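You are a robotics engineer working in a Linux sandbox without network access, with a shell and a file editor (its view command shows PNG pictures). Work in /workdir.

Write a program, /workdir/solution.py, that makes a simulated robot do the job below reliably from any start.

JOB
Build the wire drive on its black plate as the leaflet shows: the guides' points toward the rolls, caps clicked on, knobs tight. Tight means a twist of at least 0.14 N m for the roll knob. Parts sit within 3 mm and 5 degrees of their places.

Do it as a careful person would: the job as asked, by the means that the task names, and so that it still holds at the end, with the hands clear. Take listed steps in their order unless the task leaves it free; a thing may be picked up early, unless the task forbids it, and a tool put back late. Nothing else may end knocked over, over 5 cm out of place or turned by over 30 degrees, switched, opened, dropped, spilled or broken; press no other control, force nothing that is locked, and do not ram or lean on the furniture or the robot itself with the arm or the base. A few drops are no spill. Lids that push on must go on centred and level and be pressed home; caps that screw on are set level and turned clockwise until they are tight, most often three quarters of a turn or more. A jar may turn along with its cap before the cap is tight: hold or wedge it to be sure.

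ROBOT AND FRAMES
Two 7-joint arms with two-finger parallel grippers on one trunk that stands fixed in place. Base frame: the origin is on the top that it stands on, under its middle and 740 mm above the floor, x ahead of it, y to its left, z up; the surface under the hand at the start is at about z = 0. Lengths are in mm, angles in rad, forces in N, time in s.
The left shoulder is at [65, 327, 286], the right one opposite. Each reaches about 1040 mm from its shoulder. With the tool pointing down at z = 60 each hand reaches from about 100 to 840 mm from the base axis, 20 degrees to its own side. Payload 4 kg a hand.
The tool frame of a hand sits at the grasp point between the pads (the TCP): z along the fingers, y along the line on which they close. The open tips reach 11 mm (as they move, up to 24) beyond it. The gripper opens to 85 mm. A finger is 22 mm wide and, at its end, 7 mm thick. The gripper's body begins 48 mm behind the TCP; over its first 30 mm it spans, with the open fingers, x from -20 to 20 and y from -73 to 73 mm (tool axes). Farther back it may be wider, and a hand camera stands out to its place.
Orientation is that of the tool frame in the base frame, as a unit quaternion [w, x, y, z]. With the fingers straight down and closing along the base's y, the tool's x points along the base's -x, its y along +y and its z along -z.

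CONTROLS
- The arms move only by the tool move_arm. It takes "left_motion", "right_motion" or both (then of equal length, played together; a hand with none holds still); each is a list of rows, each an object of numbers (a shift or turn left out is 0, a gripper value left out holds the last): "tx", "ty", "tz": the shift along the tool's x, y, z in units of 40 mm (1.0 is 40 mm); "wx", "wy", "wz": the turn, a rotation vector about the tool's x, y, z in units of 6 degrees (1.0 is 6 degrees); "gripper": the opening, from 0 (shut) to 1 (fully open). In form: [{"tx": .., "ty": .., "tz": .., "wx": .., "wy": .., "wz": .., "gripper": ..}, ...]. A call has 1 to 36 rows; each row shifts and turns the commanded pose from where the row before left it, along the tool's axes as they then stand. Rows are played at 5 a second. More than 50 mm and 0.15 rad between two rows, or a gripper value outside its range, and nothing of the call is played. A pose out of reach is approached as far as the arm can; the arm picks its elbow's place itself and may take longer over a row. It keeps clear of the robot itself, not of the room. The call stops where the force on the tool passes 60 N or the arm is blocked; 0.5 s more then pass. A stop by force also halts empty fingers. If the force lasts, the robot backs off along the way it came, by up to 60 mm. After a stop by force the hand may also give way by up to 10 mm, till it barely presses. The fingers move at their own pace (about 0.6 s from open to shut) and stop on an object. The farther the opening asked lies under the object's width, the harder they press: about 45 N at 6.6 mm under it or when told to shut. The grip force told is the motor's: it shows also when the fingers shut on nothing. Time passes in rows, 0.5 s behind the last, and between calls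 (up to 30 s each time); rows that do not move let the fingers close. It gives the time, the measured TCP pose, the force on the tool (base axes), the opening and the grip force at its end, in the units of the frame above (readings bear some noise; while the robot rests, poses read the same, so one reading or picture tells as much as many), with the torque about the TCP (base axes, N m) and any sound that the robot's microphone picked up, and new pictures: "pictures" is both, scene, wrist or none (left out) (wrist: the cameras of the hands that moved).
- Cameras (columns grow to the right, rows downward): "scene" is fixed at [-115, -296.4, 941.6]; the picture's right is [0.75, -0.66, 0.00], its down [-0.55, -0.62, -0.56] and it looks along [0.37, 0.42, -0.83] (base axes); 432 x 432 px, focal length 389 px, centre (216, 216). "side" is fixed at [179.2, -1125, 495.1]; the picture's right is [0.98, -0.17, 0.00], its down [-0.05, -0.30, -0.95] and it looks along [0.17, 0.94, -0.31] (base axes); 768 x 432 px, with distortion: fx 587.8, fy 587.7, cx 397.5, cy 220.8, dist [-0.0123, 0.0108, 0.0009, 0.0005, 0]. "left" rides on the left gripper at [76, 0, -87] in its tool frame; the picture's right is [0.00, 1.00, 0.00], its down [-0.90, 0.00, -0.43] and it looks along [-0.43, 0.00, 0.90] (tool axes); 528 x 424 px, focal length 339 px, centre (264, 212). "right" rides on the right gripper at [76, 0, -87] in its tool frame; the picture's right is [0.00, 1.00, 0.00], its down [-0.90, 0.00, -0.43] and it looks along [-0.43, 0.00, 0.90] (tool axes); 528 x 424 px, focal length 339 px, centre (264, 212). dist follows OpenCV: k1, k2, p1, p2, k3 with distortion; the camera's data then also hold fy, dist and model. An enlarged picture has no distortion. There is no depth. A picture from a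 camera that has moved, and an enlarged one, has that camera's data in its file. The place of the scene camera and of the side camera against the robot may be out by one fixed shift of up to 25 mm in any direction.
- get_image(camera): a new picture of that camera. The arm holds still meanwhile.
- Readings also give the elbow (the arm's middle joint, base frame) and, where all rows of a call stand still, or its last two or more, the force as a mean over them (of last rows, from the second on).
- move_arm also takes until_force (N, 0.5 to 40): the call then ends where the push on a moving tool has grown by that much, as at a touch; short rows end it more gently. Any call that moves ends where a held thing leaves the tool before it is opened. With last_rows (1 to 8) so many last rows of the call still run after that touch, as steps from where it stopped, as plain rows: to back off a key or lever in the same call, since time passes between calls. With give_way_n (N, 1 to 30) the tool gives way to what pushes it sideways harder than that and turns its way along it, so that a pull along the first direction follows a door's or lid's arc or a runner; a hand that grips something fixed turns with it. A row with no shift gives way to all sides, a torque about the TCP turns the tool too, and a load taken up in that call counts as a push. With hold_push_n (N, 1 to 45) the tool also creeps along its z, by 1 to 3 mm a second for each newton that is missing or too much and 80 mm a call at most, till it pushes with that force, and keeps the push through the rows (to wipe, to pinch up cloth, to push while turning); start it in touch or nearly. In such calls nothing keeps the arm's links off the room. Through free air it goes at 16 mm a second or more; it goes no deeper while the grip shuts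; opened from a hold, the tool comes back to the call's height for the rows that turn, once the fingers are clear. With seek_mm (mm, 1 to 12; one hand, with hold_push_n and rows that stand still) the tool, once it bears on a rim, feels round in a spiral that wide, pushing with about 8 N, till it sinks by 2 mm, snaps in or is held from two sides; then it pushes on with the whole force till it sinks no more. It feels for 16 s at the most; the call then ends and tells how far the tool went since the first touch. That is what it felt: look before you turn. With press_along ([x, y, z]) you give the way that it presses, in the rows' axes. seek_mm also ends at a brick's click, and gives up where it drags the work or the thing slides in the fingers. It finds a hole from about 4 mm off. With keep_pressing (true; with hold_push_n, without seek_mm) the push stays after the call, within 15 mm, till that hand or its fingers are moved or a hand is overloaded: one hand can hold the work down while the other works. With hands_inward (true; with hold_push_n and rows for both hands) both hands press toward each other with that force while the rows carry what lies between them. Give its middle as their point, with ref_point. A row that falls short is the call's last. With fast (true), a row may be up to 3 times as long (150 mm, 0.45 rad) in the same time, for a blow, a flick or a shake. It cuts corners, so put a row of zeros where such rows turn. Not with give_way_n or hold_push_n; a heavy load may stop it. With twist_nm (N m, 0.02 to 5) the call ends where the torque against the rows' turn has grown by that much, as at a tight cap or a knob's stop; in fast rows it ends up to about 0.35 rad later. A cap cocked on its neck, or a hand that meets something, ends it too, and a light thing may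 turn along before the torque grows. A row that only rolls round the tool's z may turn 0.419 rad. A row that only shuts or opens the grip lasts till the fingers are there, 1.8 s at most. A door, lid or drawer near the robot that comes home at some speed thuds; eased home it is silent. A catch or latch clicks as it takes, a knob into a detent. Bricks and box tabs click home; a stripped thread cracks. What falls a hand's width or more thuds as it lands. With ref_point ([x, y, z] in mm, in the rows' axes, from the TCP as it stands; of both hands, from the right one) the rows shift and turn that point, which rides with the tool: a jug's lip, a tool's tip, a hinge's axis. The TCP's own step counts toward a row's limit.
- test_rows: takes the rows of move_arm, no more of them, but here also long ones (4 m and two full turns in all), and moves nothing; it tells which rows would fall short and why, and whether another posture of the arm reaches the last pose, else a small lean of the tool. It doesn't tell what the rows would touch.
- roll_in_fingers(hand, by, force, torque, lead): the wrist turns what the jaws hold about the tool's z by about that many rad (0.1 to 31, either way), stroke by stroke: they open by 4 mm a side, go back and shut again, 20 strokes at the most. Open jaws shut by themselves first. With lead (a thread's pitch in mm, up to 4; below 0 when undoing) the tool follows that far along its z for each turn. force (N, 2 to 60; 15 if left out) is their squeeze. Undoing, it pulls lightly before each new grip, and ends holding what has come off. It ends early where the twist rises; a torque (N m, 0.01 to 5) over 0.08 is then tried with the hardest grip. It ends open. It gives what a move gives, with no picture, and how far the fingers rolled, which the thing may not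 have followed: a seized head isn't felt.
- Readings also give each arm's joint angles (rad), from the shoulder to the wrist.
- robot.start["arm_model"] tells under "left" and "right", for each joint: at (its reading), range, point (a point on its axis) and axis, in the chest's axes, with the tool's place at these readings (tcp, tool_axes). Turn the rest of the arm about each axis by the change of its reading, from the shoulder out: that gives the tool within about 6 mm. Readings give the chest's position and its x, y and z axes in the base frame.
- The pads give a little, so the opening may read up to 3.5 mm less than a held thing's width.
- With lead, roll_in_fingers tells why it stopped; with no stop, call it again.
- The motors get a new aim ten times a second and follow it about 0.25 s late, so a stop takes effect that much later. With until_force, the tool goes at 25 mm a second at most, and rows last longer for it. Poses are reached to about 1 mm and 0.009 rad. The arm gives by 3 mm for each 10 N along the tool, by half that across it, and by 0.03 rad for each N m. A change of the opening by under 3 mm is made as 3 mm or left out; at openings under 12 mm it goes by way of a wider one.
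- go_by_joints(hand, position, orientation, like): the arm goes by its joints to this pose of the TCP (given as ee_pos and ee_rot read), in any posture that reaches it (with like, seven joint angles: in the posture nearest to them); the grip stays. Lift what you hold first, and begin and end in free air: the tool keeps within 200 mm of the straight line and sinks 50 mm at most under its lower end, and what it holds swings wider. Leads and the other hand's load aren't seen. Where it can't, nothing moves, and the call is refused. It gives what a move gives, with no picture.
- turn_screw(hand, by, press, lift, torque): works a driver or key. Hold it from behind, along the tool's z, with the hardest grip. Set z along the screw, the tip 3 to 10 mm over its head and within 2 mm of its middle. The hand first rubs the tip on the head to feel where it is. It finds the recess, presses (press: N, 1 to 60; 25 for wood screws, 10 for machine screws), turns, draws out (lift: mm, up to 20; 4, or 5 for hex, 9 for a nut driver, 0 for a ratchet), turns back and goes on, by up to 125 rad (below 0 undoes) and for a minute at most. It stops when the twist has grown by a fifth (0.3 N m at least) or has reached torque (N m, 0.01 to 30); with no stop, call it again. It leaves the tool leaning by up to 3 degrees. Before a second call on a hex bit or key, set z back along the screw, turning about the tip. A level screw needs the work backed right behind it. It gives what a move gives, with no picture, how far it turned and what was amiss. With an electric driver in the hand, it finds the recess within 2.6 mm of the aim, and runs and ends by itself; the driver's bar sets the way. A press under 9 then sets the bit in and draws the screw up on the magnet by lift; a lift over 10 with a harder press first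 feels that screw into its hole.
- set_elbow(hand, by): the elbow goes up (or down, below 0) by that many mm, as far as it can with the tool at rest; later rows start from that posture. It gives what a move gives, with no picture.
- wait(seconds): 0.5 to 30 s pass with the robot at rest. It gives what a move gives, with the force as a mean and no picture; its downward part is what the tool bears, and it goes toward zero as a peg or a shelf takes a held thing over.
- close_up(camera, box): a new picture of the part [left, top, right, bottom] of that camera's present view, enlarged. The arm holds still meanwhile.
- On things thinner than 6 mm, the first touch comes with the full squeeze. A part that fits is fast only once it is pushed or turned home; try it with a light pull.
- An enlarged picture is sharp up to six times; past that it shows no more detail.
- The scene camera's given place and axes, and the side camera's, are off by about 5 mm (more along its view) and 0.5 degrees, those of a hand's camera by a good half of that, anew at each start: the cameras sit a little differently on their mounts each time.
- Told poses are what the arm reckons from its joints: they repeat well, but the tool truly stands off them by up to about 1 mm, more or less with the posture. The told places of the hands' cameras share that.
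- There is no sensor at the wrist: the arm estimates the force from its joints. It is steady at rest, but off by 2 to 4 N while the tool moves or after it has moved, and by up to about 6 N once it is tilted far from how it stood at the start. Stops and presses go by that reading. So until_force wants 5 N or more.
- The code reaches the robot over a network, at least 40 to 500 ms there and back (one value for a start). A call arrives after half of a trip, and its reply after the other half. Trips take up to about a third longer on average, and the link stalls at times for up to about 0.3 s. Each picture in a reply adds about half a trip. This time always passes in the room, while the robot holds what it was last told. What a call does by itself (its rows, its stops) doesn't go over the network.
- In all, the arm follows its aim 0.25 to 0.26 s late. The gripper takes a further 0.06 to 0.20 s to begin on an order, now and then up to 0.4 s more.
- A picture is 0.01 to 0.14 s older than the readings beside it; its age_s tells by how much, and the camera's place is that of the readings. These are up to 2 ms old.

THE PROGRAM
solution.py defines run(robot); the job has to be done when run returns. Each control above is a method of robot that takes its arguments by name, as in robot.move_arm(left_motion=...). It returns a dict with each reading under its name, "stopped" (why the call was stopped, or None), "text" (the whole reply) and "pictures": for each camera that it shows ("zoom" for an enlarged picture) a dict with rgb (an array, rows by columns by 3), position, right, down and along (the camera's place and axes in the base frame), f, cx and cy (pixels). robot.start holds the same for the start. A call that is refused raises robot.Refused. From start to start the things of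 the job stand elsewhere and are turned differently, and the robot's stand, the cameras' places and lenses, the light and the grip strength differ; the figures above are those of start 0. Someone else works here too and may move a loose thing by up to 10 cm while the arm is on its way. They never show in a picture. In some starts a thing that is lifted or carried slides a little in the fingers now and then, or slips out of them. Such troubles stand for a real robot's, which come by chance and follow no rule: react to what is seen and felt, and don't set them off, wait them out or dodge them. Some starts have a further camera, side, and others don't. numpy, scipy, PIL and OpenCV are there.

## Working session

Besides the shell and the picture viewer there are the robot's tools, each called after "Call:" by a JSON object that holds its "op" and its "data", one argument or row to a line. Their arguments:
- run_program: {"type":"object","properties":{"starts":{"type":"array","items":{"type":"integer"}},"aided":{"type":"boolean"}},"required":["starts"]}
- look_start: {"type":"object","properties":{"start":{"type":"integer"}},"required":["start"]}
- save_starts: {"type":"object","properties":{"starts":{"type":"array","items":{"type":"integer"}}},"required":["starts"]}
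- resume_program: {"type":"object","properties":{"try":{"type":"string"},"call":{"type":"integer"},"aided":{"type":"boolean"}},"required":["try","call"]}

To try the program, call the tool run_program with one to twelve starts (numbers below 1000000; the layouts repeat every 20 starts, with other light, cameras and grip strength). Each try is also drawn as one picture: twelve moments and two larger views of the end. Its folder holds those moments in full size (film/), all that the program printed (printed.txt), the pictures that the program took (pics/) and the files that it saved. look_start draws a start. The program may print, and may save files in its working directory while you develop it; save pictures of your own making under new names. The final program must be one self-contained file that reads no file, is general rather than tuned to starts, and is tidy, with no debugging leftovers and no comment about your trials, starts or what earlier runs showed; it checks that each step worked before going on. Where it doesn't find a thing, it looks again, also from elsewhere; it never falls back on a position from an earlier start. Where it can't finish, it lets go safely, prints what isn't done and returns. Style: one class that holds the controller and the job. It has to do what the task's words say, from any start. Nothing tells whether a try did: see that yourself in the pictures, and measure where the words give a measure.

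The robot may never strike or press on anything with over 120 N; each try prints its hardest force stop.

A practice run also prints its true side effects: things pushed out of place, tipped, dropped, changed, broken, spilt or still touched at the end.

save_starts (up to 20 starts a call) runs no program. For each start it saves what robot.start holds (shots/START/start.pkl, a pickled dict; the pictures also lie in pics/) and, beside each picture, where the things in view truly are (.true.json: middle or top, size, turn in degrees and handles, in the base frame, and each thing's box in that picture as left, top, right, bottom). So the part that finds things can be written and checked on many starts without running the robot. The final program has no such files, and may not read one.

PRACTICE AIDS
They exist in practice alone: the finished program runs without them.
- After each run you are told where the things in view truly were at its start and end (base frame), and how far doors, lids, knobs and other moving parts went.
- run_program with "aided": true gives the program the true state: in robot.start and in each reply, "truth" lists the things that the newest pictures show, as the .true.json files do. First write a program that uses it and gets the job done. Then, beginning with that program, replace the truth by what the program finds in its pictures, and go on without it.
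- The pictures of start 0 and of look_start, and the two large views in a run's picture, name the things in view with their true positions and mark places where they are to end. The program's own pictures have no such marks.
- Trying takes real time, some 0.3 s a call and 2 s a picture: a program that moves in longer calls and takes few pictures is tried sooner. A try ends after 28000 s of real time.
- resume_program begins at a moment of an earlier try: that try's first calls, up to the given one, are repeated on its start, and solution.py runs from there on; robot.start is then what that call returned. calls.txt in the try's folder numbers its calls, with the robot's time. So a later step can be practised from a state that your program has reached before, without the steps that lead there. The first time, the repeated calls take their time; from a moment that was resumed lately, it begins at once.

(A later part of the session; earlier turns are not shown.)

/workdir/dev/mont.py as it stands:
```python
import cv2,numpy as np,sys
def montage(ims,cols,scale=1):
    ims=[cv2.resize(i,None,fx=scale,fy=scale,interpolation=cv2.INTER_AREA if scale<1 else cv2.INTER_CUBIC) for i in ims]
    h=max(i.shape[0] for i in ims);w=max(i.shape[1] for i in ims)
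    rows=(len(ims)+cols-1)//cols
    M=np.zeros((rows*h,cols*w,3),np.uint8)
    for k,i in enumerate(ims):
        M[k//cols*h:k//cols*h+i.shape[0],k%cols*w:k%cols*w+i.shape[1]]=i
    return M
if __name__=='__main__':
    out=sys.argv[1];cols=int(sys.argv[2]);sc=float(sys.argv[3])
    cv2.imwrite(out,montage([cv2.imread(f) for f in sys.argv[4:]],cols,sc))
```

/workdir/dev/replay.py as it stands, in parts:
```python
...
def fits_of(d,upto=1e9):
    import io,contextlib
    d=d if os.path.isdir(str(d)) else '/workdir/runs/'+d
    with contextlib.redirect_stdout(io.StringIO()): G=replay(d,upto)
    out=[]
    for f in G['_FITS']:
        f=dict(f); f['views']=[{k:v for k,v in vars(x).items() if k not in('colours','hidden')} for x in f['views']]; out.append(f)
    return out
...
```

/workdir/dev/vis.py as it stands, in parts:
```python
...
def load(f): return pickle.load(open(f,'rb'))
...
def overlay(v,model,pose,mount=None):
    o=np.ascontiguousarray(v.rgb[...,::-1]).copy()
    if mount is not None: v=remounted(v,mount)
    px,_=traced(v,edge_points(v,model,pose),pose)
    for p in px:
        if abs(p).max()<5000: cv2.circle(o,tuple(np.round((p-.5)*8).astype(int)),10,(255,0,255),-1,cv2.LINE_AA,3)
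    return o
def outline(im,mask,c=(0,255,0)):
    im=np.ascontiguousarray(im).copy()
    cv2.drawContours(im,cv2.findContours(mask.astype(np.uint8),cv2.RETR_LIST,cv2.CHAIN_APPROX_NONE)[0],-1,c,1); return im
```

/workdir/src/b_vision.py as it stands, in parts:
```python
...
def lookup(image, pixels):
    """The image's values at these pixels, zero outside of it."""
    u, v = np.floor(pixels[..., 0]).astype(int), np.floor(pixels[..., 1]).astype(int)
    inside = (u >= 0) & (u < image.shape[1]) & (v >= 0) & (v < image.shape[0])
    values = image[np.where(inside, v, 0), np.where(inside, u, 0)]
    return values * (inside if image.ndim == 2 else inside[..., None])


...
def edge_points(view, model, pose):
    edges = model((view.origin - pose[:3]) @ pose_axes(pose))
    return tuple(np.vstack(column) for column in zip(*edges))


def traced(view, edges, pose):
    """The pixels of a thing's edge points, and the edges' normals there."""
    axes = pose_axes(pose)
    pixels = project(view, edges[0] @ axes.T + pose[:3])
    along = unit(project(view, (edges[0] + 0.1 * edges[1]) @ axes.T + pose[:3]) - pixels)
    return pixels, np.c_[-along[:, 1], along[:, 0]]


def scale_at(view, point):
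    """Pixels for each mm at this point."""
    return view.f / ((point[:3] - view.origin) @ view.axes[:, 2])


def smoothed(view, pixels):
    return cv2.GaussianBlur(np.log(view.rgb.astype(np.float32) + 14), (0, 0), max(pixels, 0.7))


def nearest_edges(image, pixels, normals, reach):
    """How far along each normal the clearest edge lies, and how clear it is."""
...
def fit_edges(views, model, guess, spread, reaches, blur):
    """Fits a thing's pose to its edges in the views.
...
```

```bash
cd /workdir; sed -n 330,640p src/c_job.py; cat dev/harness.py
```

```text
                                 for pose, share in [measure_standing(close, name, part.foot)]), key=lambda r: r[0])
        self.loose = [other for other in self.loose if np.linalg.norm(other.foot - part.foot) > 28]
        if share < 0.62:
            self.duds.append(part.foot)
            return False
        part.name, part.votes, part.error = name, Counter({name: 10}), 0.5
        part.foot, part.yaw = pose[:3] * [1, 1, 0], pose[3]
        self.loose.append(part)
        return True

    def best_grip(self, name):
        """The best grip on a part of this kind, or else on one that may have been mistaken for another."""
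        named = [part for part in self.loose if part.name == name]
        alike = [part for part in self.loose if part.yaw is None and KINDS[part.name].colour == KINDS[name].colour]
        return best_of(map(self.grip_on, named)) or best_of(map(self.grip_on, alike))

    def approach(self, grip):
        """Brings the open hand over the part."""
        self.use(grip.hand)
        if abs(self.opening() - grip.opening) > 3:
            self.set_opening(grip.opening)
        if not self.travel(raised(grip.pose, HOVER)):
            self.barred.append(grip)
            raise RuntimeError(f"the {grip.hand} hand can't get to the {grip.part.name} that way")

    def pick(self, name, grip):
        """Takes a part of this kind from the table."""
        self.approach(grip)
        if not self.inspect(grip.part) or grip.part.name != name:
            raise RuntimeError(f"the {name} isn't where it was seen")
        self.grasp(grip.part)

    def grasp(self, part):
        """Grips a part that has been measured, and lifts it."""
        grip = self.grip_on(part, [self.hand])
        if grip is None:
            raise RuntimeError(f"the {self.hand} hand has no room round the {part.name}")
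        self.approach(grip)
        self.forget(part)
        self.glide(raised(grip.pose, 30))
        if not self.glide(grip.pose, until_force=12):
            self.barred.append(grip)
        else:
            self.set_opening(0)
            if -3.5 < self.opening() - grip.width < 2:
                at, axes = self.tool()
                foot = (part.foot - at) @ axes * [1, 0, 1]
                self.hold = Hold(part.name, foot, self.pose().lean, part.yaw - grip.pose.yaw, self.opening())
        if not self.hold:
            self.set_opening(grip.opening)
        self.glide(raised(grip.pose, HOVER))
        if not self.hold:
            raise RuntimeError(f"the fingers missed the {part.name}")
        self.check_hold()

    def look_round(self):
        """Looks over the table round the hand, from as high as it comes on the spot."""
        at = self.pose().at
        poses = [self.view_pose(at * [1, 1, 0], 340, yaw, 25) for yaw in yaws_for(self.hand, at, 30)]
        poses = [pose for pose in poses if ease(self.hand, pose) > 20 and self.room([pose], self.opening()) > 25]
        if poses and self.travel(min(poses, key=lambda pose: abs(pose.yaw - self.pose().yaw))):
            self.look()

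    def search(self, name):
        """Looks over the table again until a part of this kind can be gripped."""
        for _ in range(2):
            for spots, hand in itertools.product(SCANS, sorted(SIDES, key=lambda hand: hand != self.hand)):
                for x, y, yaw in spots:
                    self.use(hand)
                    self.scan(x, SIDES[hand] * y, SIDES[hand] * yaw)
                    if grip := self.best_grip(name):
                        return grip
            self.duds, self.barred = [], []
        return None

    # ---- carrying

    def check_hold(self):
        if abs(self.opening() - self.hold.width) > 4:
            name = self.hold.name
            self.release()
            raise RuntimeError(f"the {name} slipped out of the fingers")

    def carry(self, goal):
        arrived = self.travel(goal)
        self.check_hold()
        if not arrived:
            raise RuntimeError(f"the hand can't get there with the {self.hold.name}")

    def measure_hold(self, view):
        """Finds where the part sits in the fingers now; tells whether it showed clearly."""
        hold, (at, axes), upright = self.hold, self.tool(), tool_axes(0, 0)
        radius, height = KINDS[hold.name].body[-1]
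        middle = hold.foot + 0.6 * height * tool_axes(0, hold.lean)[2]
        close = reframed(self.zoom(view, at + axes @ middle, 2 * radius + 24), at, axes @ upright)
        pose, share = measure_held(close, hold.name, np.r_[upright @ hold.foot, hold.twist, 0, -hold.lean])
        if share > 0.5:
            self.hold = hold._replace(foot=upright @ pose[:3], lean=-pose[5], twist=pose[3])
        return share > 0.5

    def release(self):
        self.set_opening(self.hold.width + 8)
        self.hold = None

    def free_spot(self):
        """The nearest pose that stands the held part where an upright hand can take it again."""
        hold, now = self.hold, self.pose()
        spots = np.array([(x, y, 0.0) for x in range(140, 540, 20) for y in range(-480, 500, 20)])
        spots = spots[self.distances(spots + 5 * UP) > KINDS[hold.name].reach + 28]
        for spot in sorted(spots, key=lambda spot: np.linalg.norm(spot - now.at)):
            if 290 < np.linalg.norm((spot - SHOULDER[self.hand])[:2]) < 600 and self.distances(spot[None] + 100 * UP) > 75:
                for yaw in sorted(yaws_for(self.hand, spot, 30), key=lambda yaw: abs(yaw - now.yaw)):
                    pose = carry_pose(hold, spot, yaw)
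                    if ease(self.hand, pose) > 25 and self.room([pose, raised(pose, HOVER)], hold.width + 8) > 8:
                        return spot, pose
        raise RuntimeError(f"there is no free spot for the {hold.name}")

    def put_down(self):
        """Stands the held part on the table."""
        spot, pose = self.free_spot()
        self.carry(raised(pose, HOVER))
        self.measure_hold(self.look())
        spot, pose = self.free_spot()
        self.carry(raised(pose, HOVER))
        self.glide(raised(pose, 14))
        self.glide(raised(pose, -3), until_force=6)
        name = self.hold.name
        self.release()
        self.loose.append(SimpleNamespace(name=name, votes=Counter({name: 1}), foot=spot, error=3.0, yaw=None))
        self.glide(raised(pose, HOVER))

    # ---- fitting

    def seats(self, place):
        """The hand's poses that have the held part home in its place, the best one first."""
        foot, period = placed(self.plate, place[2:5]), KINDS[place.kind].period
        first = self.plate[3] + (place.facing - self.hold.twist if period else 0)
        options = []
        for yaw in yaws_for(self.hand, foot, period or 15, first):
            pose = carry_pose(self.hold, foot, yaw)
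            slack = min(ease(self.hand, pose), ease(self.hand, raised(pose, HOVER)))
            room = self.room([raised(pose, z) for z in (0, 10, 25)], self.hold.width + 8)
            if slack > 0 and room > 0:
                options.append((min(room, 5) + min(slack, 80) / 20 - abs(yaw - self.pose().yaw) / 150, pose))
        return [pose for _, pose in sorted(options, key=lambda option: -option[0])]

    def locate_plate(self, view):
        """The plate's frame as this very view has it."""
        state, share = fit_edges([view], plate_edges, self.plate, [1, 1, 0, 0.3], (2, 1.2, 0.9), 0.2)
        return state[:4] if share > 0.35 else self.plate

    def line_up(self, place):
        """Brings the held part over its place and looks at both; gives the hand's pose for home."""
        seats = self.seats(place)
        if not seats:
            raise RuntimeError(f"the hand can't reach the place of the {place.name}")
        self.carry(raised(seats[0], 58 - place.z))
        view = self.look()
        if not self.measure_hold(view) or abs(self.hold.lean) > UPRIGHT:
            raise RuntimeError(f"the {place.kind} sits askew in the fingers")
        plate, yaw = self.locate_plate(view), seats[0].yaw
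        if KINDS[place.kind].period:
            yaw += wrapped(plate[3] + place.facing - self.hold.twist - yaw, KINDS[place.kind].period)
        return carry_pose(self.hold, placed(plate, place[2:5]), yaw)

    def push_home(self, home, place):
        """Lowers the part gently, helps it where it sticks and presses it down; tells whether it went in."""
        entry, down = place.entry - place.z, home.at[2] + 4 + (THREAD if place.kind == "knob" else 0)
        for gap in (8, 3):
            self.glide(raised(home, entry + gap))
        self.check_hold()
        self.sounds = ""
        self.creep(home, entry + 3, -1)
        if self.pose().at[2] > down:
            self.play([{"tz": 0}] * 4, hold_push_n=8, seek_mm=2.5)
        if self.pose().at[2] > down:
            self.rock()
        if self.pose().at[2] < down:
            self.play([{"tz": 0}] * 8, hold_push_n={"cap": 18, "knob": 6}.get(place.kind, 12))
        self.check_hold()
        return self.pose().at[2] < down

    def rock(self):
        """Rocks the part to and fro about its middle under a light push, which frees it where it has wedged."""
        middle = self.hold.foot + KINDS[self.hold.name].body[-1][1] / 2 * tool_axes(0, self.hold.lean)[2]
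        rows = [{"wy": 0.2 * way} for way in [1] * 6 + [-1] * 12 + [1] * 6 + [0] * 3]
        self.play(rows, hold_push_n=8, ref_point=middle.tolist())

    def click_on(self):
        """Presses the cap harder if it hasn't clicked yet; tells whether it is fast, by ear or by a light pull."""
        if "snap" not in self.sounds:
            self.play([{"tz": 0}] * 8, hold_push_n=36)
        return "snap" in self.sounds or not self.creep(self.pose(), 0, 6)

    def roll(self, way):
        """Turns the knob one way until that ends by itself; gives the turns made, or 0 if there was no end."""
        turns = 0.0
        for _ in range(6):
            self.reading = self.robot.roll_in_fingers(hand=self.hand, by=25 * way, torque=TIGHT, lead=PITCH * way)
            turns += abs(self.reading.get("fingers rolled", 0)) / (2 * np.pi)
            if self.reading["stopped"]:
                return turns
        return 0.0

    def screw_down(self):
        """Tells whether the knob came tight at the end of its thread; if not, it is taken off again."""
        if self.roll(1) * PITCH > 0.75 * THREAD:
            return True
        self.roll(-1)
        return False

    def see_place(self, place, heights):
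        """Measures the part that sits at one of these heights over its place."""
        foot, (radius, height) = placed(self.plate, place[2:5]), KINDS[place.kind].body[-1]
        close = self.zoom(self.look(), foot + (0.6 * height + max(heights) / 2) * UP, 2 * radius + 30 + max(heights))
        return measure_on_place(close, place.kind, foot, self.plate[3] + place.facing, heights)

    def confirm(self, place):
        """Tells whether the part is seen home in its place, from where the hand is or else from another side."""
        foot, start = placed(self.plate, place[2:5]), self.pose()
        others = [Pose(foot + 100 * UP, start.yaw + turn, 0.0) for turn in (70, -70, 140, -140)]
        for pose in [None] + [pose for pose in others if ease(self.hand, pose) > 0][:2]:
            if pose is None or self.travel(pose):
                seen, share = self.see_place(place, [0])
                if share > 0.6 and np.linalg.norm(seen[:3] - foot) < 2.5:
                    return True
        return False

    def fit(self, place):
        """Puts the held part into its place."""
        home = self.line_up(place)
        fasten = {"cap": self.click_on, "knob": self.screw_down}.get(place.kind)
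        self.unsettled = place
        went_in = self.push_home(home, place) and (fasten is None or fasten())
        if went_in:
            self.release()
        self.glide(self.pose()._replace(at=home.at + (62 - place.z) * UP))
        if not went_in:
            self.check_hold()
            raise RuntimeError(f"the {place.kind} doesn't go in")
        if fasten is None and not self.confirm(place):
            raise RuntimeError(f"the {place.kind} doesn't sit as it should")
        self.built.append(place)
        self.unsettled = None

    def retake(self, place):
        """Grips the part again if it was left on its place."""
        pose, share = self.see_place(place, np.arange(0, place.entry - place.z + 1, 1.5))
        if share > 0.6:
            self.grasp(SimpleNamespace(name=place.kind, foot=pose[:3], yaw=pose[3], error=0.5))

    def recover(self):
        """Clears up after a step that failed: the part goes back on the table, or is looked for."""
        place, self.unsettled = self.unsettled, None
        self.glide(lifted(self.hand, self.pose(), 165))
        if place and not self.hold:
            self.retake(place)
        if self.hold:
            self.put_down()
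        else:
            self.look_round()

    def install(self, place):
        """Fetches and fits one part, starting over where something goes wrong; tells whether it is in."""
        for _ in range(10):
            try:
                if not self.hold:
                    grip = self.best_grip(place.kind) or self.search(place.kind)
                    if grip is None:
                        print(f"No {place.kind} is to be seen within reach.")
                        return False
                    self.pick(place.kind, grip)
                if abs(self.hold.lean) > UPRIGHT:
                    self.put_down()
                else:
                    self.fit(place)
                    return True
            except (RuntimeError, self.robot.Refused) as trouble:
                print(f"Starting over with the {place.name}: {trouble}.")
                with suppress(RuntimeError, self.robot.Refused):
                    self.recover()
        return False

    def build(self):
        try:
            self.survey()
            for place in PLACES:
                if not self.install(place):
                    break
        except (RuntimeError, self.robot.Refused) as trouble:
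            print(f"Stopped: {trouble}.")
        if self.hold:
            self.glide(raised(self.pose(), -self.pose().at[2]), until_force=6)
            self.release()
        if len(self.built) < len(PLACES):
            print("Not fitted:", ", ".join(place.name for place in PLACES if place not in self.built))
        self.park()


def run(robot):
    WireDriveBuilder(robot).build()


# ---- DEV HARNESS
import pickle as _pk, time as _tm, traceback as _tb, os as _os
np.set_printoptions(suppress=True, precision=2, linewidth=200)
_LOG = []; _REC = []; _FITS = []; _ST = dict(depth=0, n=0, t=0.0)
def _log(*a): _LOG.append(f"{_ST['n']:4d} {_ST['t']:6.1f} " + '  ' * _ST['depth'] + ' '.join(_fmt(x) for x in a))
def _fmt(x):
    if isinstance(x, Place): return x.name
    if isinstance(x, Pose): return f"P({x.at[0]:.1f},{x.at[1]:.1f},{x.at[2]:.1f},y{x.yaw:.1f},l{x.lean:.1f})"
    if isinstance(x, Grip): return f'G({x.merit:.1f},{_fmt(x.part)},{x.hand},{_fmt(x.pose)},{x.width},{x.opening})'
    if isinstance(x, Hold): return f"H({x.name},{x.foot},l{x.lean:.1f},t{x.twist:.1f},w{x.width})"
    if isinstance(x, SimpleNamespace): return 'view' if hasattr(x, 'rgb') else f"<{x.name} {x.foot[:2].round(1)}>"
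    if isinstance(x, (float, np.floating)): return f"{x:.2f}"
    if isinstance(x, (list, tuple)): return '[' + ' '.join(_fmt(y) for y in x[:20]) + ']'
    return str(x)
class _Spy:
    def __init__(s, r): s._r = r; s.start = r.start; s.Refused = r.Refused; _REC.append(('start', {}, _pack(r.start)))
    def __getattr__(s, name):
        def call(**kw):
            try: rep = getattr(s._r, name)(**kw)
            except s.Refused as e:
                _REC.append((name, kw, str(e))); _log('REFUSED', name, e); raise
            _ST['n'] += 1; _ST['t'] = rep.get('t', _ST['t']); _REC.append((name, kw, _pack(rep)))
            h = kw.get('hand') or kw.get('camera') or ('left' if 'left_motion' in kw else 'right')
            if h + '_ee_pos' in rep:
                o = {k: v for k, v in kw.items() if not k.endswith('motion') and k != 'hand'}
                rows = kw.get(h + '_motion', [])
                extra = {k: v for k, v in rep.items() if not k.startswith(('left_', 'right_', 'chest', 'left joints', 'right joints', 'stopped in')) and k not in ('text', 't', 'pictures', 'truth') and v is not None}
                _log('>', name[:4], h[0], len(rows), '' if name == 'go_by_joints' else o or '', str(rep[h + '_ee_pos']).replace(',', ''), 'F', str(rep[h + '_wrist_force']).replace(',', ''), 'w', str(rep[h + '_width']), 'j', ' '.join(f'{x:.1f}' for x in rep[h + '_joint angles']), {k: (v[:70] if isinstance(v, str) else v) for k, v in extra.items()} or '')
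                if name == 'roll_in_fingers' or 'seek_mm' in kw: _log('  TEXT', [l for l in rep['text'].split('\n') if not l.startswith(('left_', 'right_', 'chest', 'left joints', 'right joints'))])
            elif name == 'test_rows': _log('> test', rep['text'][:200])
            else: _log('>', name)
            return rep
        return call
def _pack(rep):
    rep = dict(rep)
    rep['pictures'] = {k: {**p, 'rgb': cv2.imencode('.png', p['rgb'], [cv2.IMWRITE_PNG_COMPRESSION, 1])[1]} for k, p in (rep.get('pictures') or {}).items()}
    return rep
def _wrap(name, after=None):
    f = getattr(WireDriveBuilder, name)
    def g(self, *a, **k):
        _log(name.upper(), *a); _ST['depth'] += 1
        try:
            r = f(self, *a, **k)
            if after: _log('=', after(self, r))
            return r
        except RuntimeError as e:
            _log('!!', e); raise
        finally: _ST['depth'] -= 1
    setattr(WireDriveBuilder, name, g)
for _n, _a in dict(survey=lambda s, r: [s.plate, s.leaflet, s.loose], calibrate=lambda s, r: [s.plate, s.mount[s.hand][:3], s.mount[s.hand][3:] * 1000],
                   pick=lambda s, r: s.hold, inspect=lambda s, r: r, rock=None, retake=None, click_on=lambda s, r: [r, s.sounds], roll=lambda s, r: r, search=lambda s, r: s.loose, travel=None, look_round=None,
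                   measure_hold=lambda s, r: s.hold, locate_plate=lambda s, r: r - s.plate, fit=None, push_home=lambda s, r: r, line_up=lambda s, r: r, screw_down=None, put_down=None,
                   install=None, recover=None, confirm=lambda s, r: r, right_part=None, turn_over=None, forget=None).items():
    if hasattr(WireDriveBuilder, _n): _wrap(_n, _a)
_fit_edges = fit_edges
def fit_edges(views, model, guess, spread, reaches, blur):
    state, share = _fit_edges(views, model, guess, spread, reaches, blur)
    name = model.args[0] if hasattr(model, 'args') else 'plate'
    _log('fit_edges', name, state[:6], 'd', state[:len(guess)][:6] - np.array(guess)[:6], 'share', share)
    _FITS.append(dict(n=_ST['n'], name=name, views=views, state=state, share=share, guess=guess, spread=spread))
    return state, share
def run(robot):
    t0 = _tm.process_time()
    try:
        b = WireDriveBuilder(_Spy(robot)); globals()['_B'] = b
        exec(globals().get('_MAIN', 'b.build()'))
    except Exception:
        _LOG.append(_tb.format_exc()); print(_tb.format_exc()[-600:])
    if not globals().get('_REPLAY'):
        open('log.txt', 'w').write('\n'.join(_LOG) + '\n'); _pk.dump(_REC, open('rec.pkl', 'wb'))
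    print('calls', _ST['n'], 't', _ST['t'], 'cpu', round(_tm.process_time() - t0), 'troubles', [l.split('!!')[1] for l in _LOG if '!!' in l][:8])
```

```bash
cd /workdir; ls runs/019_start29; grep -n "INSTALL" runs/019_start29/log.txt; awk '/INSTALL outlet guide/{f=1} f' runs/019_start29/log.txt | head -90 | cut -c1-260
```

```text
calls.txt
film
film.png
log.txt
pics
printed.txt
rec.pkl
solution.py
66:  51   97.8 INSTALL drive gear
112:  72  134.8 INSTALL front left gear
157:  91  168.4 INSTALL front right gear
202: 110  199.6 INSTALL back left gear
251: 133  248.4 INSTALL back right gear
296: 152  283.4 INSTALL left plain roll
343: 173  315.5 INSTALL right plain roll
420: 209  381.7 INSTALL left grooved roll
464: 228  410.7 INSTALL right grooved roll
513: 251  460.8 INSTALL inlet guide
561: 274  511.3 INSTALL middle guide
609: 297  555.4 INSTALL outlet guide
 297  555.4 INSTALL outlet guide
 297  555.4   PICK outlet guide G(10.3,<outlet guide [145.5 345.4]>,right,P(154.9,340.0,52.6,y-30.0,l38.0),16,26)
 298  558.5     > move l 7  [394.2 -10.6 345.0] F [-1.1 1.8 -0.2] w 22.0 j 1.2 0.4 0.7 1.3 -0.3 1.5 -0.6 
 299  564.9     > go_b l 0  [250.0 539.6 344.5] F [1.1 1.3 0.1] w 22.0 j -0.8 -0.1 0.0 1.8 -0.0 1.4 0.8 
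 299  564.9     TRAVEL P(154.9,340.0,122.6,y-30.0,l38.0)
 300  570.5       > go_b r 0  [234.4 325.7 344.5] F [-1.9 -1.6 -0.2] w 24.0 j 1.0 1.0 -0.4 0.4 -0.3 1.7 1.4 
 301  573.3       > move r 10  [154.5 341.2 123.2] F [-0.8 -1.6 -1.0] w 24.0 j 1.0 1.0 -0.4 1.1 -0.3 1.0 1.6 
 301  573.3     INSPECT <outlet guide [145.5 345.4]>
 302  573.3       > get_image
 303  573.3       > close_up
 303  573.3       fit_edges outlet guide [146.68 346.88  -0.1   89.7    0.     0.  ] d [-0.24 -0.1  -0.1  -0.3   0.    0.  ] share 1.00
 303  573.3       = True
 304  575.4     > move r 1  [154.7 341.3 123.5] F [-0.8 -1.6 -1.0] w 28.0 j 1.0 1.0 -0.4 1.1 -0.3 1.0 1.6 
 304  575.4     TRAVEL P(151.0,346.9,123.2,y-180.3,l-22.0)
 305  581.0       > move r 24  [150.8 346.8 122.9] F [-0.1 -0.6 0.3] w 28.0 j 1.3 1.2 0.3 0.5 -0.6 1.6 -1.2 
 305  581.0     FORGET <outlet guide [146.7 346.9]>
 306  582.3     > move r 3  [151.1 346.7 83.4] F [-1.1 -0.1 -0.1] w 28.0 j 1.3 1.2 0.3 0.5 -0.6 1.6 -1.2 
 307  584.6     > move r 3 {'until_force': 12} [151.0 346.5 52.9] F [-1.1 0.0 1.6] w 28.0 j 1.3 1.3 0.3 0.6 -0.6 1.5 -1.1 
 308  585.9     > move r 1  [151.1 346.5 53.2] F [-1.1 -0.1 1.8] w 18.0 j 1.3 1.3 0.3 0.6 -0.6 1.5 -1.1 
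 309  587.5     > move r 4  [151.0 347.0 123.4] F [-1.9 -0.5 0.5] w 18.0 j 1.3 1.2 0.3 0.4 -0.6 1.7 -1.2 
 309  587.5     = H(outlet guide,[15.84 -0.   50.98],l-22.0,t450.0,w18.0)
 309  587.5   PUT_DOWN
 309  587.5     TRAVEL P(164.4,240.0,123.2,y-180.0,l-22.0)
 310  589.4       > move r 5  [163.7 240.3 122.6] F [-1.9 0.1 -0.8] w 18.0 j 1.3 0.9 0.3 1.1 -0.6 1.3 -0.9 
 311  589.4     > get_image
 311  589.4     MEASURE_HOLD view
 312  589.4       > close_up
 312  589.4       fit_edges outlet guide [-16.04  -0.   -51.01 450.     0.    22.06] d [-0.2  -0.   -0.03  0.    0.    0.04] share 0.63
 312  589.4       fit_edges outlet guide [-19.77  -0.77 -60.35 450.     0.    22.16] d [ 0.01 -0.17  0.36  0.    0.    0.15] share 0.78
 312  589.4       fit_edges outlet guide [-27.17  -0.02 -40.01 450.     0.    53.11] d [-0.1  -0.02 -0.35  0.    0.   -1.9 ] share 0.79
 312  589.4       = H(outlet guide,[27.17 -0.02 40.01],l-53.1,t450.0,w18.0)
 312  589.4     TRAVEL P(175.7,240.0,115.7,y-180.0,l-53.1)
 313  592.5       > move r 7  [176.1 240.4 116.1] F [-2.7 0.4 -1.2] w 18.0 j 1.0 1.2 0.1 0.8 -0.8 1.7 -0.9 
 314  594.0     > move r 4  [175.9 239.6 59.5] F [-2.9 0.3 -0.1] w 18.0 j 1.0 1.3 0.1 0.8 -0.8 1.7 -0.8 
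 315  595.6     > move r 3 {'until_force': 6} [176.1 240.2 47.8] F [-3.2 -0.3 1.3] w 18.0 j 1.0 1.3 0.1 0.8 -0.8 1.7 -0.8 {'stopped': 'stopped in row 2 (right hand): the force on the tool changed by as muc'}
 316  596.8     > move r 1  [176.1 240.2 47.6] F [-3.1 0.0 0.5] w 26.0 j 1.0 1.3 0.1 0.8 -0.8 1.7 -0.8 
 317  598.3     > move r 4  [175.6 239.6 115.9] F [-1.9 0.1 -1.0] w 26.0 j 1.0 1.2 0.1 0.8 -0.8 1.7 -0.8 
 317  598.3   PICK outlet guide G(28.8,<outlet guide [160. 240.]>,right,P(160.0,240.0,50.9,y-180.0,l0.0),16,26)
 317  598.3     TRAVEL P(160.0,240.0,120.9,y-180.0,l0.0)
 318  601.2       > move r 11  [160.1 240.5 121.0] F [-0.7 0.5 -0.2] w 26.0 j 1.6 0.8 0.5 1.3 -0.4 1.1 -1.1 
 318  601.2     INSPECT <outlet guide [160. 240.]>
 319  601.2       > get_image
 320  601.2       > close_up
 320  601.2       fit_edges outlet guide [163.88 240.37  -0.02  -0.12   0.     0.  ] d [ 0.28 -0.23 -0.02 -0.12  0.    0.  ] share 0.59
 320  601.2       = False
 320  601.2     !! the outlet guide isn't where it was seen
 320  601.2   RECOVER
 321  603.8     > move r 4  [160.2 240.3 165.4] F [-0.2 -0.4 -0.3] w 26.0 j 1.6 0.8 0.5 1.2 -0.4 1.2 -1.1 
 321  603.8     LOOK_ROUND
 321  603.8       TRAVEL P(145.6,213.8,229.2,y-120.0,l25.0)
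 322  606.8         > move r 11  [145.3 213.6 228.8] F [0.9 -2.0 -1.1] w 26.0 j 1.8 0.4 0.4 1.7 0.0 0.6 -0.5 
 323  606.8       > get_image
 323  606.8   SEARCH outlet guide
 324  609.1     > move r 6  [172.5 177.4 345.0] F [-0.9 -2.2 -1.1] w 26.0 j 1.8 0.2 0.4 1.6 0.1 0.9 -0.4 
 325  617.0     > go_b r 0  [270.9 -450.7 348.8] F [1.8 -1.0 0.1] w 26.0 j -1.0 -0.4 0.0 2.1 -0.4 1.2 1.1 
 326  618.7     > move r 2  [271.0 -450.7 348.8] F [1.9 -1.0 0.1] w 85.2 j -1.0 -0.4 0.0 2.1 -0.4 1.2 1.1 
 327  618.7     > get_image
 328  621.7     > go_b r 0  [500.2 -400.2 349.5] F [-0.8 -2.0 -0.2] w 85.2 j -0.7 0.2 -0.3 1.6 -0.4 1.2 1.3 
 329  622.8     > move r 2  [499.8 -400.9 349.7] F [-1.1 -2.2 -0.3] w 85.2 j -0.7 0.2 -0.3 1.6 -0.4 1.2 1.3 
 330  622.8     > get_image
 331  626.4     > go_b r 0  [400.0 -28.8 348.6] F [-0.3 -2.9 0.0] w 85.2 j 0.2 0.2 -0.4 1.6 -0.3 1.1 1.2 
 332  627.5     > move r 2  [400.5 -29.2 348.8] F [-0.3 -3.0 0.0] w 85.2 j 0.2 0.2 -0.4 1.6 -0.3 1.1 1.2 
 333  627.5     > get_image
 334  630.1     > go_b r 0  [250.4 -159.8 349.0] F [-0.6 -2.2 -1.0] w 85.2 j 0.1 -0.3 -0.0 2.0 -0.5 1.3 1.5 
 335  631.2     > move r 2  [250.8 -159.6 349.4] F [-0.7 -2.2 -1.3] w 85.2 j 0.1 -0.3 -0.0 2.0 -0.5 1.3 1.5 
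 336  631.2     > get_image
 337  635.5     > go_b r 0  [250.0 -540.4 344.7] F [1.0 0.9 -1.0] w 85.2 j -0.9 -0.1 -0.1 1.8 -0.0 1.4 0.8 
 338  637.5     > go_b l 0  [271.5 449.0 349.3] F [-0.5 3.0 -1.2] w 22.0 j -1.0 -0.4 0.0 2.1 -0.4 1.2 1.1 
 339  639.2     > move l 2  [271.5 449.0 349.5] F [-0.5 3.0 -1.5] w 84.8 j -1.0 -0.4 0.0 2.1 -0.4 1.2 1.1 
 340  639.2     > get_image
 341  642.1     > go_b l 0  [499.6 399.3 349.0] F [-1.4 1.0 0.0] w 84.8 j -0.7 0.2 -0.3 1.6 -0.4 1.2 1.3 
 342  643.2     > move l 2  [499.2 399.6 348.9] F [-1.4 1.3 0.1] w 84.8 j -0.7 0.2 -0.3 1.6 -0.4 1.2 1.3 
 343  643.2     > get_image
 343  643.2     = [<cap [ 454.7 -246.3]> <knob [ 378.  -222.9]> <knob [ 312.1 -136.9]> <cap [ 205.  -386.3]> <cap [ 605.4 -298.2]> <knob [450.2 -39. ]> <outlet guide [172.1 239.2]>]
 343  643.2   PICK outlet guide G(26.5,<outlet guide [172.1 239.2]>,right,P(172.1,239.2,50.9,y-225.0,l0.0),16,26)
 344  645.9     > go_b l 0  [249.6 540.6 345.2] F [1.4 1.6 0.8] w 84.8 j -0.9 -0.1 -0.0 1.8 -0.0 1.4 0.9 
 345  647.5     > move r 1  [250.2 -540.0 344.7] F [1.0 0.8 -0.9] w 26.5 j -0.9 -0.1 -0.1 1.8 -0.0 1.4 0.8 
 345  647.5     TRAVEL P(172.1,239.2,120.9,y-225.0,l0.0)
 346  656.7       > go_b r 0  [207.7 210.6 344.7] F [0.8 -0.7 1.0] w 26.5 j 1.4 0.6 0.2 0.9 -0.1 1.7 -2.0 
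 347  659.2       > move r 9  [173.7 239.4 120.9] F [-0.3 -1.2 0.0] w 26.5 j 1.5 0.8 0.2 1.3 -0.1 1.1 -2.1 
 347  659.2     INSPECT <outlet guide [172.1 239.2]>
 348  659.2       > get_image
 349  659.2       > close_up
 349  659.2       fit_edges outlet guide [176.69 232.94  -0.03  -0.05   0.     0.  ] d [-0.2   0.29 -0.03 -0.05  0.    0.  ] share 0.43
 349  659.2       = False
 349  659.2     !! the outlet guide isn't where it was seen
 349  659.2   RECOVER
 350  661.8     > move r 4  [173.7 239.8 165.4] F [0.0 0.7 -1.5] w 26.5 j 1.5 0.8 0.2 1.2 -0.1 1.2 -2.1 
 350  661.8     LOOK_ROUND
 350  661.8       TRAVEL P(159.1,213.3,229.2,y-120.0,l25.0)
```

```bash
cd /workdir; cat dev/show.py dev/replay.py dev/vis.py; python3 dev/show.py 019_start29 303 311 312 319 320 349
```

```text
"""show.py run n1 n2 ... : montage of the pictures of these calls"""
import sys,pickle,cv2,numpy as np; sys.path.insert(0,'/workdir/dev')
from mont import montage
R=pickle.load(open(f'/workdir/runs/{sys.argv[1]}/rec.pkl','rb')); R=[r for r in R if not isinstance(r[2],str)]
ims=[cv2.imdecode(p['rgb'],1)[...,::-1].copy() for n in sys.argv[2:] for p in R[int(n)][2]['pictures'].values()]
cv2.imwrite('/workdir/dev/m1.png',montage(ims,min(3,len(ims)),1 if len(ims)<3 else .8))
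"""python -i / exec: replay(run_dir) runs the present source against recorded replies"""
import sys,pickle,json,time,glob,os; sys.path.insert(0,'/workdir/dev')
import cv2, numpy as np
class End(BaseException): pass
class Refused(Exception): pass
def unpack(rep):
    rep=dict(rep); rep['pictures']={k:{**p,'rgb':cv2.imdecode(p['rgb'],1)} for k,p in rep['pictures'].items()}; return rep
class Fake:
    Refused=Refused
    def __init__(s,rec,upto): s.rec=rec; s.i=0; s.upto=upto; s.start=unpack(rec[0][2])
    def __getattr__(s,name):
        def call(**kw):
            s.i+=1
            if s.i>=len(s.rec) or s.i>s.upto: raise End('end')
            n,k,rep=s.rec[s.i]
            if n!=name or set(k)!=set(kw): raise End(f'diverged at {s.i}: {n} {list(k)} vs {name} {list(kw)}')
            if isinstance(rep,str): raise Refused(rep)
            return unpack(rep)
        return call
def replay(d,upto=1e9,own=True):
    d=d if os.path.isdir(str(d)) else glob.glob(f'/workdir/runs/{int(d):03d}_*')[0]
    src=open(d+'/solution.py').read() if own else ''.join(open('/workdir/'+f).read() for f in('src/a_head.py','src/b_vision.py','src/c_job.py','dev/harness.py'))
    G={'_REPLAY':True,'__name__':'sol'}; exec(compile(src,'sol','exec'),G); G['_pack']=lambda r:None
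    try: G['run'](Fake(pickle.load(open(d+'/rec.pkl','rb')),upto))
    except End as e: print('replay:',e)
    return G
def views_of(run,upto=1e9):
    """replays and gives every view that went into take_stock, with the builder's state then"""
    d=run if os.path.isdir(str(run)) else glob.glob(f'/workdir/runs/{int(run):03d}_*')[0]
    G={'_REPLAY':True,'__name__':'sol'}; exec(compile(open(d+'/solution.py').read(),'sol','exec'),G); G['_pack']=lambda r:None
    out=[]; C=G['WireDriveBuilder']; f=C.take_stock
    def g(self,view):
        f(self,view); out.append(dict(n=G['_ST']['n'],view={k:v for k,v in vars(view).items() if k not in('colours','hidden')},plate=self.plate.copy(),leaflet=self.leaflet.copy(),built=len(self.built),held=self.hold is not None,hand=self.hand,cal=bool(self.mount[self.hand].any())))
    C.take_stock=g
    import io,contextlib
    with contextlib.redirect_stdout(io.StringIO()):
        try: G['run'](Fake(pickle.load(open(d+'/rec.pkl','rb')),upto))
        except End: pass
    return out,G
def fits_of(d,upto=1e9):
    import io,contextlib
    d=d if os.path.isdir(str(d)) else '/workdir/runs/'+d
    with contextlib.redirect_stdout(io.StringIO()): G=replay(d,upto)
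    out=[]
    for f in G['_FITS']:
        f=dict(f); f['views']=[{k:v for k,v in vars(x).items() if k not in('colours','hidden')} for x in f['views']]; out.append(f)
    return out
if __name__=='__main__':
    for d in sys.argv[1:]: pickle.dump([f for f in fits_of(d)],open(f'/workdir/data/fits_{d}.pkl','wb'))
import sys,pickle,json,time,glob,os; sys.path.insert(0,'/workdir/dev')
from functools import partial
exec(open('/workdir/src/a_head.py').read()+open('/workdir/src/b_vision.py').read())
from mont import montage
np.set_printoptions(suppress=True,precision=2,linewidth=170)
CAMERA_AT, CAMERA_PITCH = np.array([76.4, 0.0, -86.8]), 25.45
NAME={'plain feed roll':'plain roll','grooved feed roll':'grooved roll','inlet wire guide':'inlet guide','middle wire guide':'middle guide','outlet wire guide':'outlet guide','axle cap':'cap','roll knob':'knob','drive gear':'drive gear','roll gear':'roll gear'}
def load(f): return pickle.load(open(f,'rb'))
def mk(p,opening=85,mount=np.zeros(6)):
    U,_,V=np.linalg.svd(np.array([p['right'],p['down'],p['along']],float).T)
    v=SimpleNamespace(rgb=p['rgb'],origin=np.array(p['position'],float),axes=U@V,f=p['f'],centre=np.array([p['cx'],p['cy']]))
    cam=turned('y',-CAMERA_PITCH)@turned('z',90); R=v.axes@cam.T; at=v.origin-R@CAMERA_AT
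    v=remounted(v,np.array(mount,float))
    v.fingers=shadow_of(v,*[b@R.T+at for b in finger_solids(opening)]); v.colours=colour_masks(v); v.hidden=v.fingers.copy()
    return v
def paint(v):
    o=np.zeros_like(v.rgb)
    for k,c in dict(table=(90,110,130),brass=(0,120,180),grey=(200,200,200),green=(0,255,0),blue=(255,0,0),red=(0,0,255),orange=(0,128,255),yellow=(0,255,255)).items(): o[getattr(v.colours,k)]=c
    o[v.hidden]//=2
    return o
def truth(s): return [(NAME[t['name']],np.array([*t['centre'][:2],0.]),t['yaw']) for t in json.load(open(f'/workdir/shots/{s%20}/pics/000_scene.true.json'))['things']]
def overlay(v,model,pose,mount=None):
    o=np.ascontiguousarray(v.rgb[...,::-1]).copy()
    if mount is not None: v=remounted(v,mount)
    px,_=traced(v,edge_points(v,model,pose),pose)
    for p in px:
        if abs(p).max()<5000: cv2.circle(o,tuple(np.round((p-.5)*8).astype(int)),10,(255,0,255),-1,cv2.LINE_AA,3)
    return o
def outline(im,mask,c=(0,255,0)):
    im=np.ascontiguousarray(im).copy()
    cv2.drawContours(im,cv2.findContours(mask.astype(np.uint8),cv2.RETR_LIST,cv2.CHAIN_APPROX_NONE)[0],-1,c,1); return im
```

View /workdir/dev/m1.png

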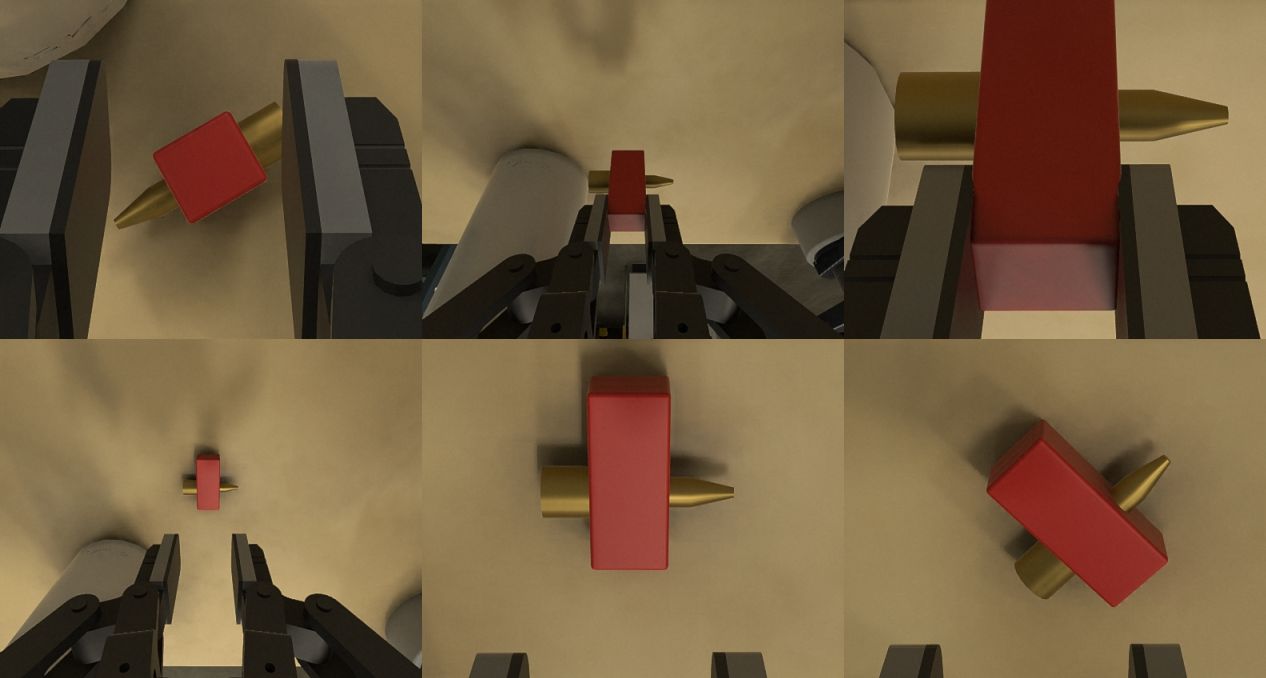

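```bash
cd /workdir; cat > dev/t1.py <<'E'
from vis import *
from replay import fits_of
F=fits_of('019_start29',313)
pickle.dump(F,open('/workdir/data/f29.pkl','wb'))
ims=[]
for f in F:
    if f['n']==312:
        v=SimpleNamespace(**f['views'][0])
        ims.append(overlay(v,partial(part_edges,f['name']),f['state'][:6])); print(f['state'][:6],f['share'])
cv2.imwrite('/workdir/dev/m1.png',montage(ims,3,1))
E
cd dev; python3 t1.py; grep -h "fit_edges .* guide" ../runs/01[789]_*/log.txt | wc -l; grep -l "PUT_DOWN" ../runs/01[5-9]_*/log.txt
```

```text
[-16.04  -0.   -51.01 450.     0.    22.06] 0.6285714285714286
[-19.77  -0.77 -60.35 450.     0.    22.16] 0.7777777777777778
[-27.17  -0.02 -40.01 450.     0.    53.11] 0.7872340425531915
332
../runs/015_start10/log.txt
../runs/015_start11/log.txt
../runs/015_start12/log.txt
../runs/015_start13/log.txt
../runs/015_start14/log.txt
../runs/015_start15/log.txt
../runs/015_start16/log.txt
../runs/015_start5/log.txt
../runs/015_start6/log.txt
../runs/015_start7/log.txt
../runs/015_start8/log.txt
../runs/015_start9/log.txt
../runs/018_start17/log.txt
../runs/018_start18/log.txt
../runs/018_start21/log.txt
../runs/018_start22/log.txt
../runs/018_start23/log.txt
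../runs/018_start24/log.txt
../runs/018_start26/log.txt
../runs/018_start34/log.txt
../runs/018_start35/log.txt
../runs/018_start39/log.txt
../runs/019_start29/log.txt
../runs/019_start38/log.txt
../runs/019_start45/log.txt
../runs/019_start47/log.txt
../runs/019_start48/log.txt
../runs/019_start49/log.txt
../runs/019_start50/log.txt
../runs/019_start51/log.txt
../runs/019_start52/log.txt
../runs/019_start53/log.txt
../runs/019_start56/log.txt
```

View /workdir/dev/m1.png

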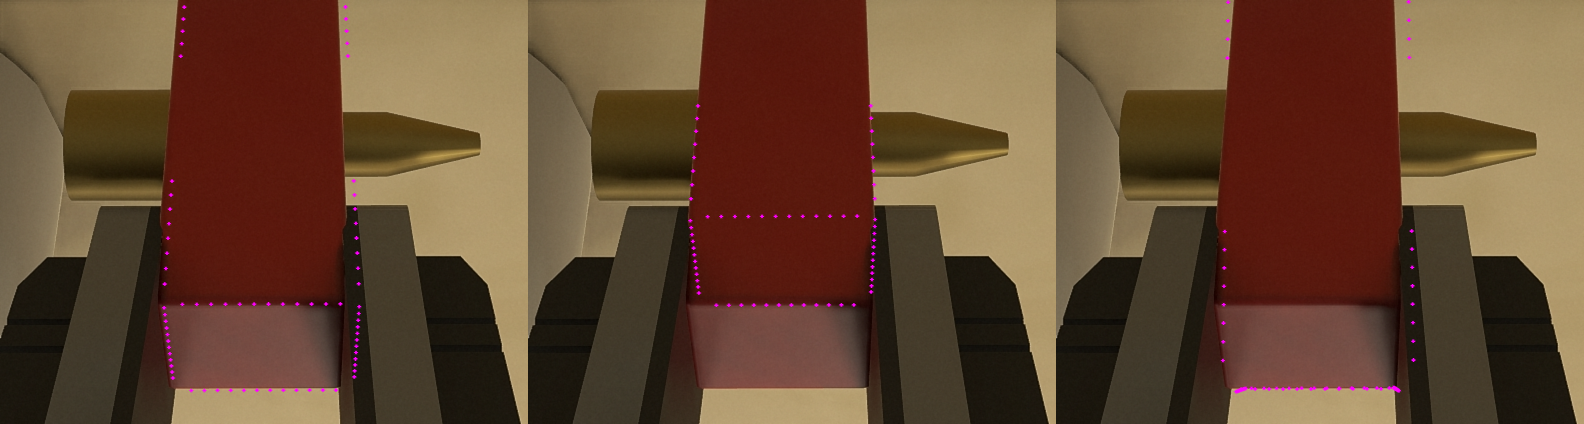

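```bash
cd /workdir; cat > dev/t1.py <<'E'
from vis import *
F=[f for f in load('/workdir/data/f29.pkl') if f['n']==312]
f=F[0]; v=SimpleNamespace(**f['views'][0]); model=partial(part_edges,f['name']); st=f['state']
e=edge_points(v,model,st); px,nr=traced(v,e,st); sc=scale_at(v,st)
off,cl=nearest_edges(smoothed(v,0.15*sc),px,nr,1.5*sc)
print(sc,v.rgb.shape)
for a,b,c,d in zip(px,off,cl,lookup(~v.fingers,px)): print(a,round(b,1),round(c,3),d)
cv2.imwrite('/workdir/dev/m1.png',outline(overlay(v,model,st[:6]),v.fingers))
E
cd dev; python3 t1.py | awk '$NF=="True"'
```

```text
[340.41 303.93] 4.2 0.08 True
[326.04 303.97] -2.3 0.239 True
[311.67 304.01] -1.9 0.296 True
[297.29 304.05] -1.0 0.297 True
[282.92 304.09] -0.7 0.301 True
[268.55 304.13] -0.6 0.3 True
[254.18 304.17] -0.7 0.289 True
[239.81 304.21] -0.7 0.283 True
[225.44 304.25] -0.6 0.268 True
[211.07 304.29] -0.8 0.266 True
[196.7  304.33] -0.8 0.26 True
[353.8  180.82] -9.2 0.585 True
[347.82  56.  ] -7.9 0.54 True
[347.22  43.39] -7.9 0.529 True
[346.63  31.  ] -7.8 0.52 True
[346.05  18.83] -7.6 0.518 True
[345.47   6.86] -7.5 0.493 True
[172.02 181.08] 7.2 0.162 True
[184.27   7.07] 6.5 0.521 True
[183.43  19.04] 6.6 0.507 True
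[182.57  31.21] 6.8 0.511 True
[181.7   43.61] 7.0 0.517 True
[180.81  56.23] 7.1 0.527 True
[191.23 390.48] -1.8 0.255 True
[204.39 390.44] -1.8 0.256 True
[217.55 390.41] -2.0 0.244 True
[230.71 390.37] -1.9 0.249 True
[243.87 390.34] -1.9 0.251 True
[257.03 390.3 ] -1.9 0.245 True
[270.19 390.26] -1.8 0.249 True
[283.35 390.23] -1.8 0.251 True
[296.51 390.19] -1.7 0.261 True
[309.67 390.16] -1.7 0.26 True
[322.84 390.12] -1.6 0.271 True
[336.   390.09] -2.1 0.45 True
```

View /workdir/dev/m1.png

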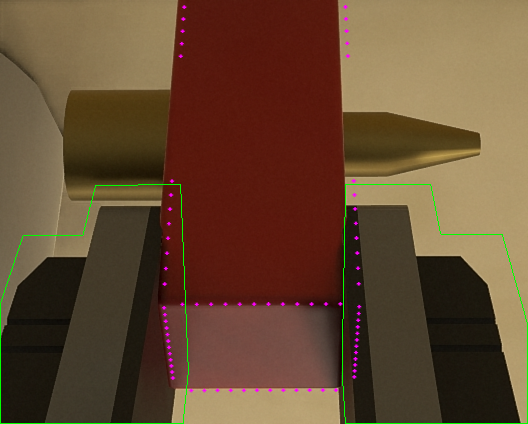

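```bash
cd /workdir; cat > dev/t1.py <<'E'
from vis import *
F=[f for f in load('/workdir/data/f29.pkl') if f['n']==312]
f=F[0]; v=SimpleNamespace(**f['views'][0]); model=partial(part_edges,f['name']); st=f['state']
print(f['guess'],f['spread'])
for sp in (f['spread'],[1,.5,.3,0,0,.3],[1,1,.3,0,0,.3]):
    print(fit_edges([v],model,f['guess'],sp,(1.5,.9,.6,.6),.15))
E
cd dev; python3 t1.py; diff <(sed -n '/^def measure_held/,/^def measure_on_place/p' ../runs/019_start29/solution.py) <(sed -n '/^def measure_held/,/^def measure_on_place/p' ../src/b_vision.py)
```

```text
[-15.84   0.   -50.98 450.     0.    22.01] [1.  0.5 0.3 0.  0.  0.3]
(array([-16.04,  -0.  , -51.01, 450.  ,   0.  ,  22.06,   0.  ,   0.  ,   0.  ,   0.  ,   0.  ,   0.  ]), np.float64(0.6285714285714286))
(array([-16.04,  -0.  , -51.01, 450.  ,   0.  ,  22.06,   0.  ,   0.  ,   0.  ,   0.  ,   0.  ,   0.  ]), np.float64(0.6285714285714286))
(array([-16.  ,  -0.77, -51.01, 450.  ,   0.  ,  22.05,   0.  ,   0.  ,   0.  ,   0.  ,   0.  ,   0.  ]), np.float64(1.0))
```

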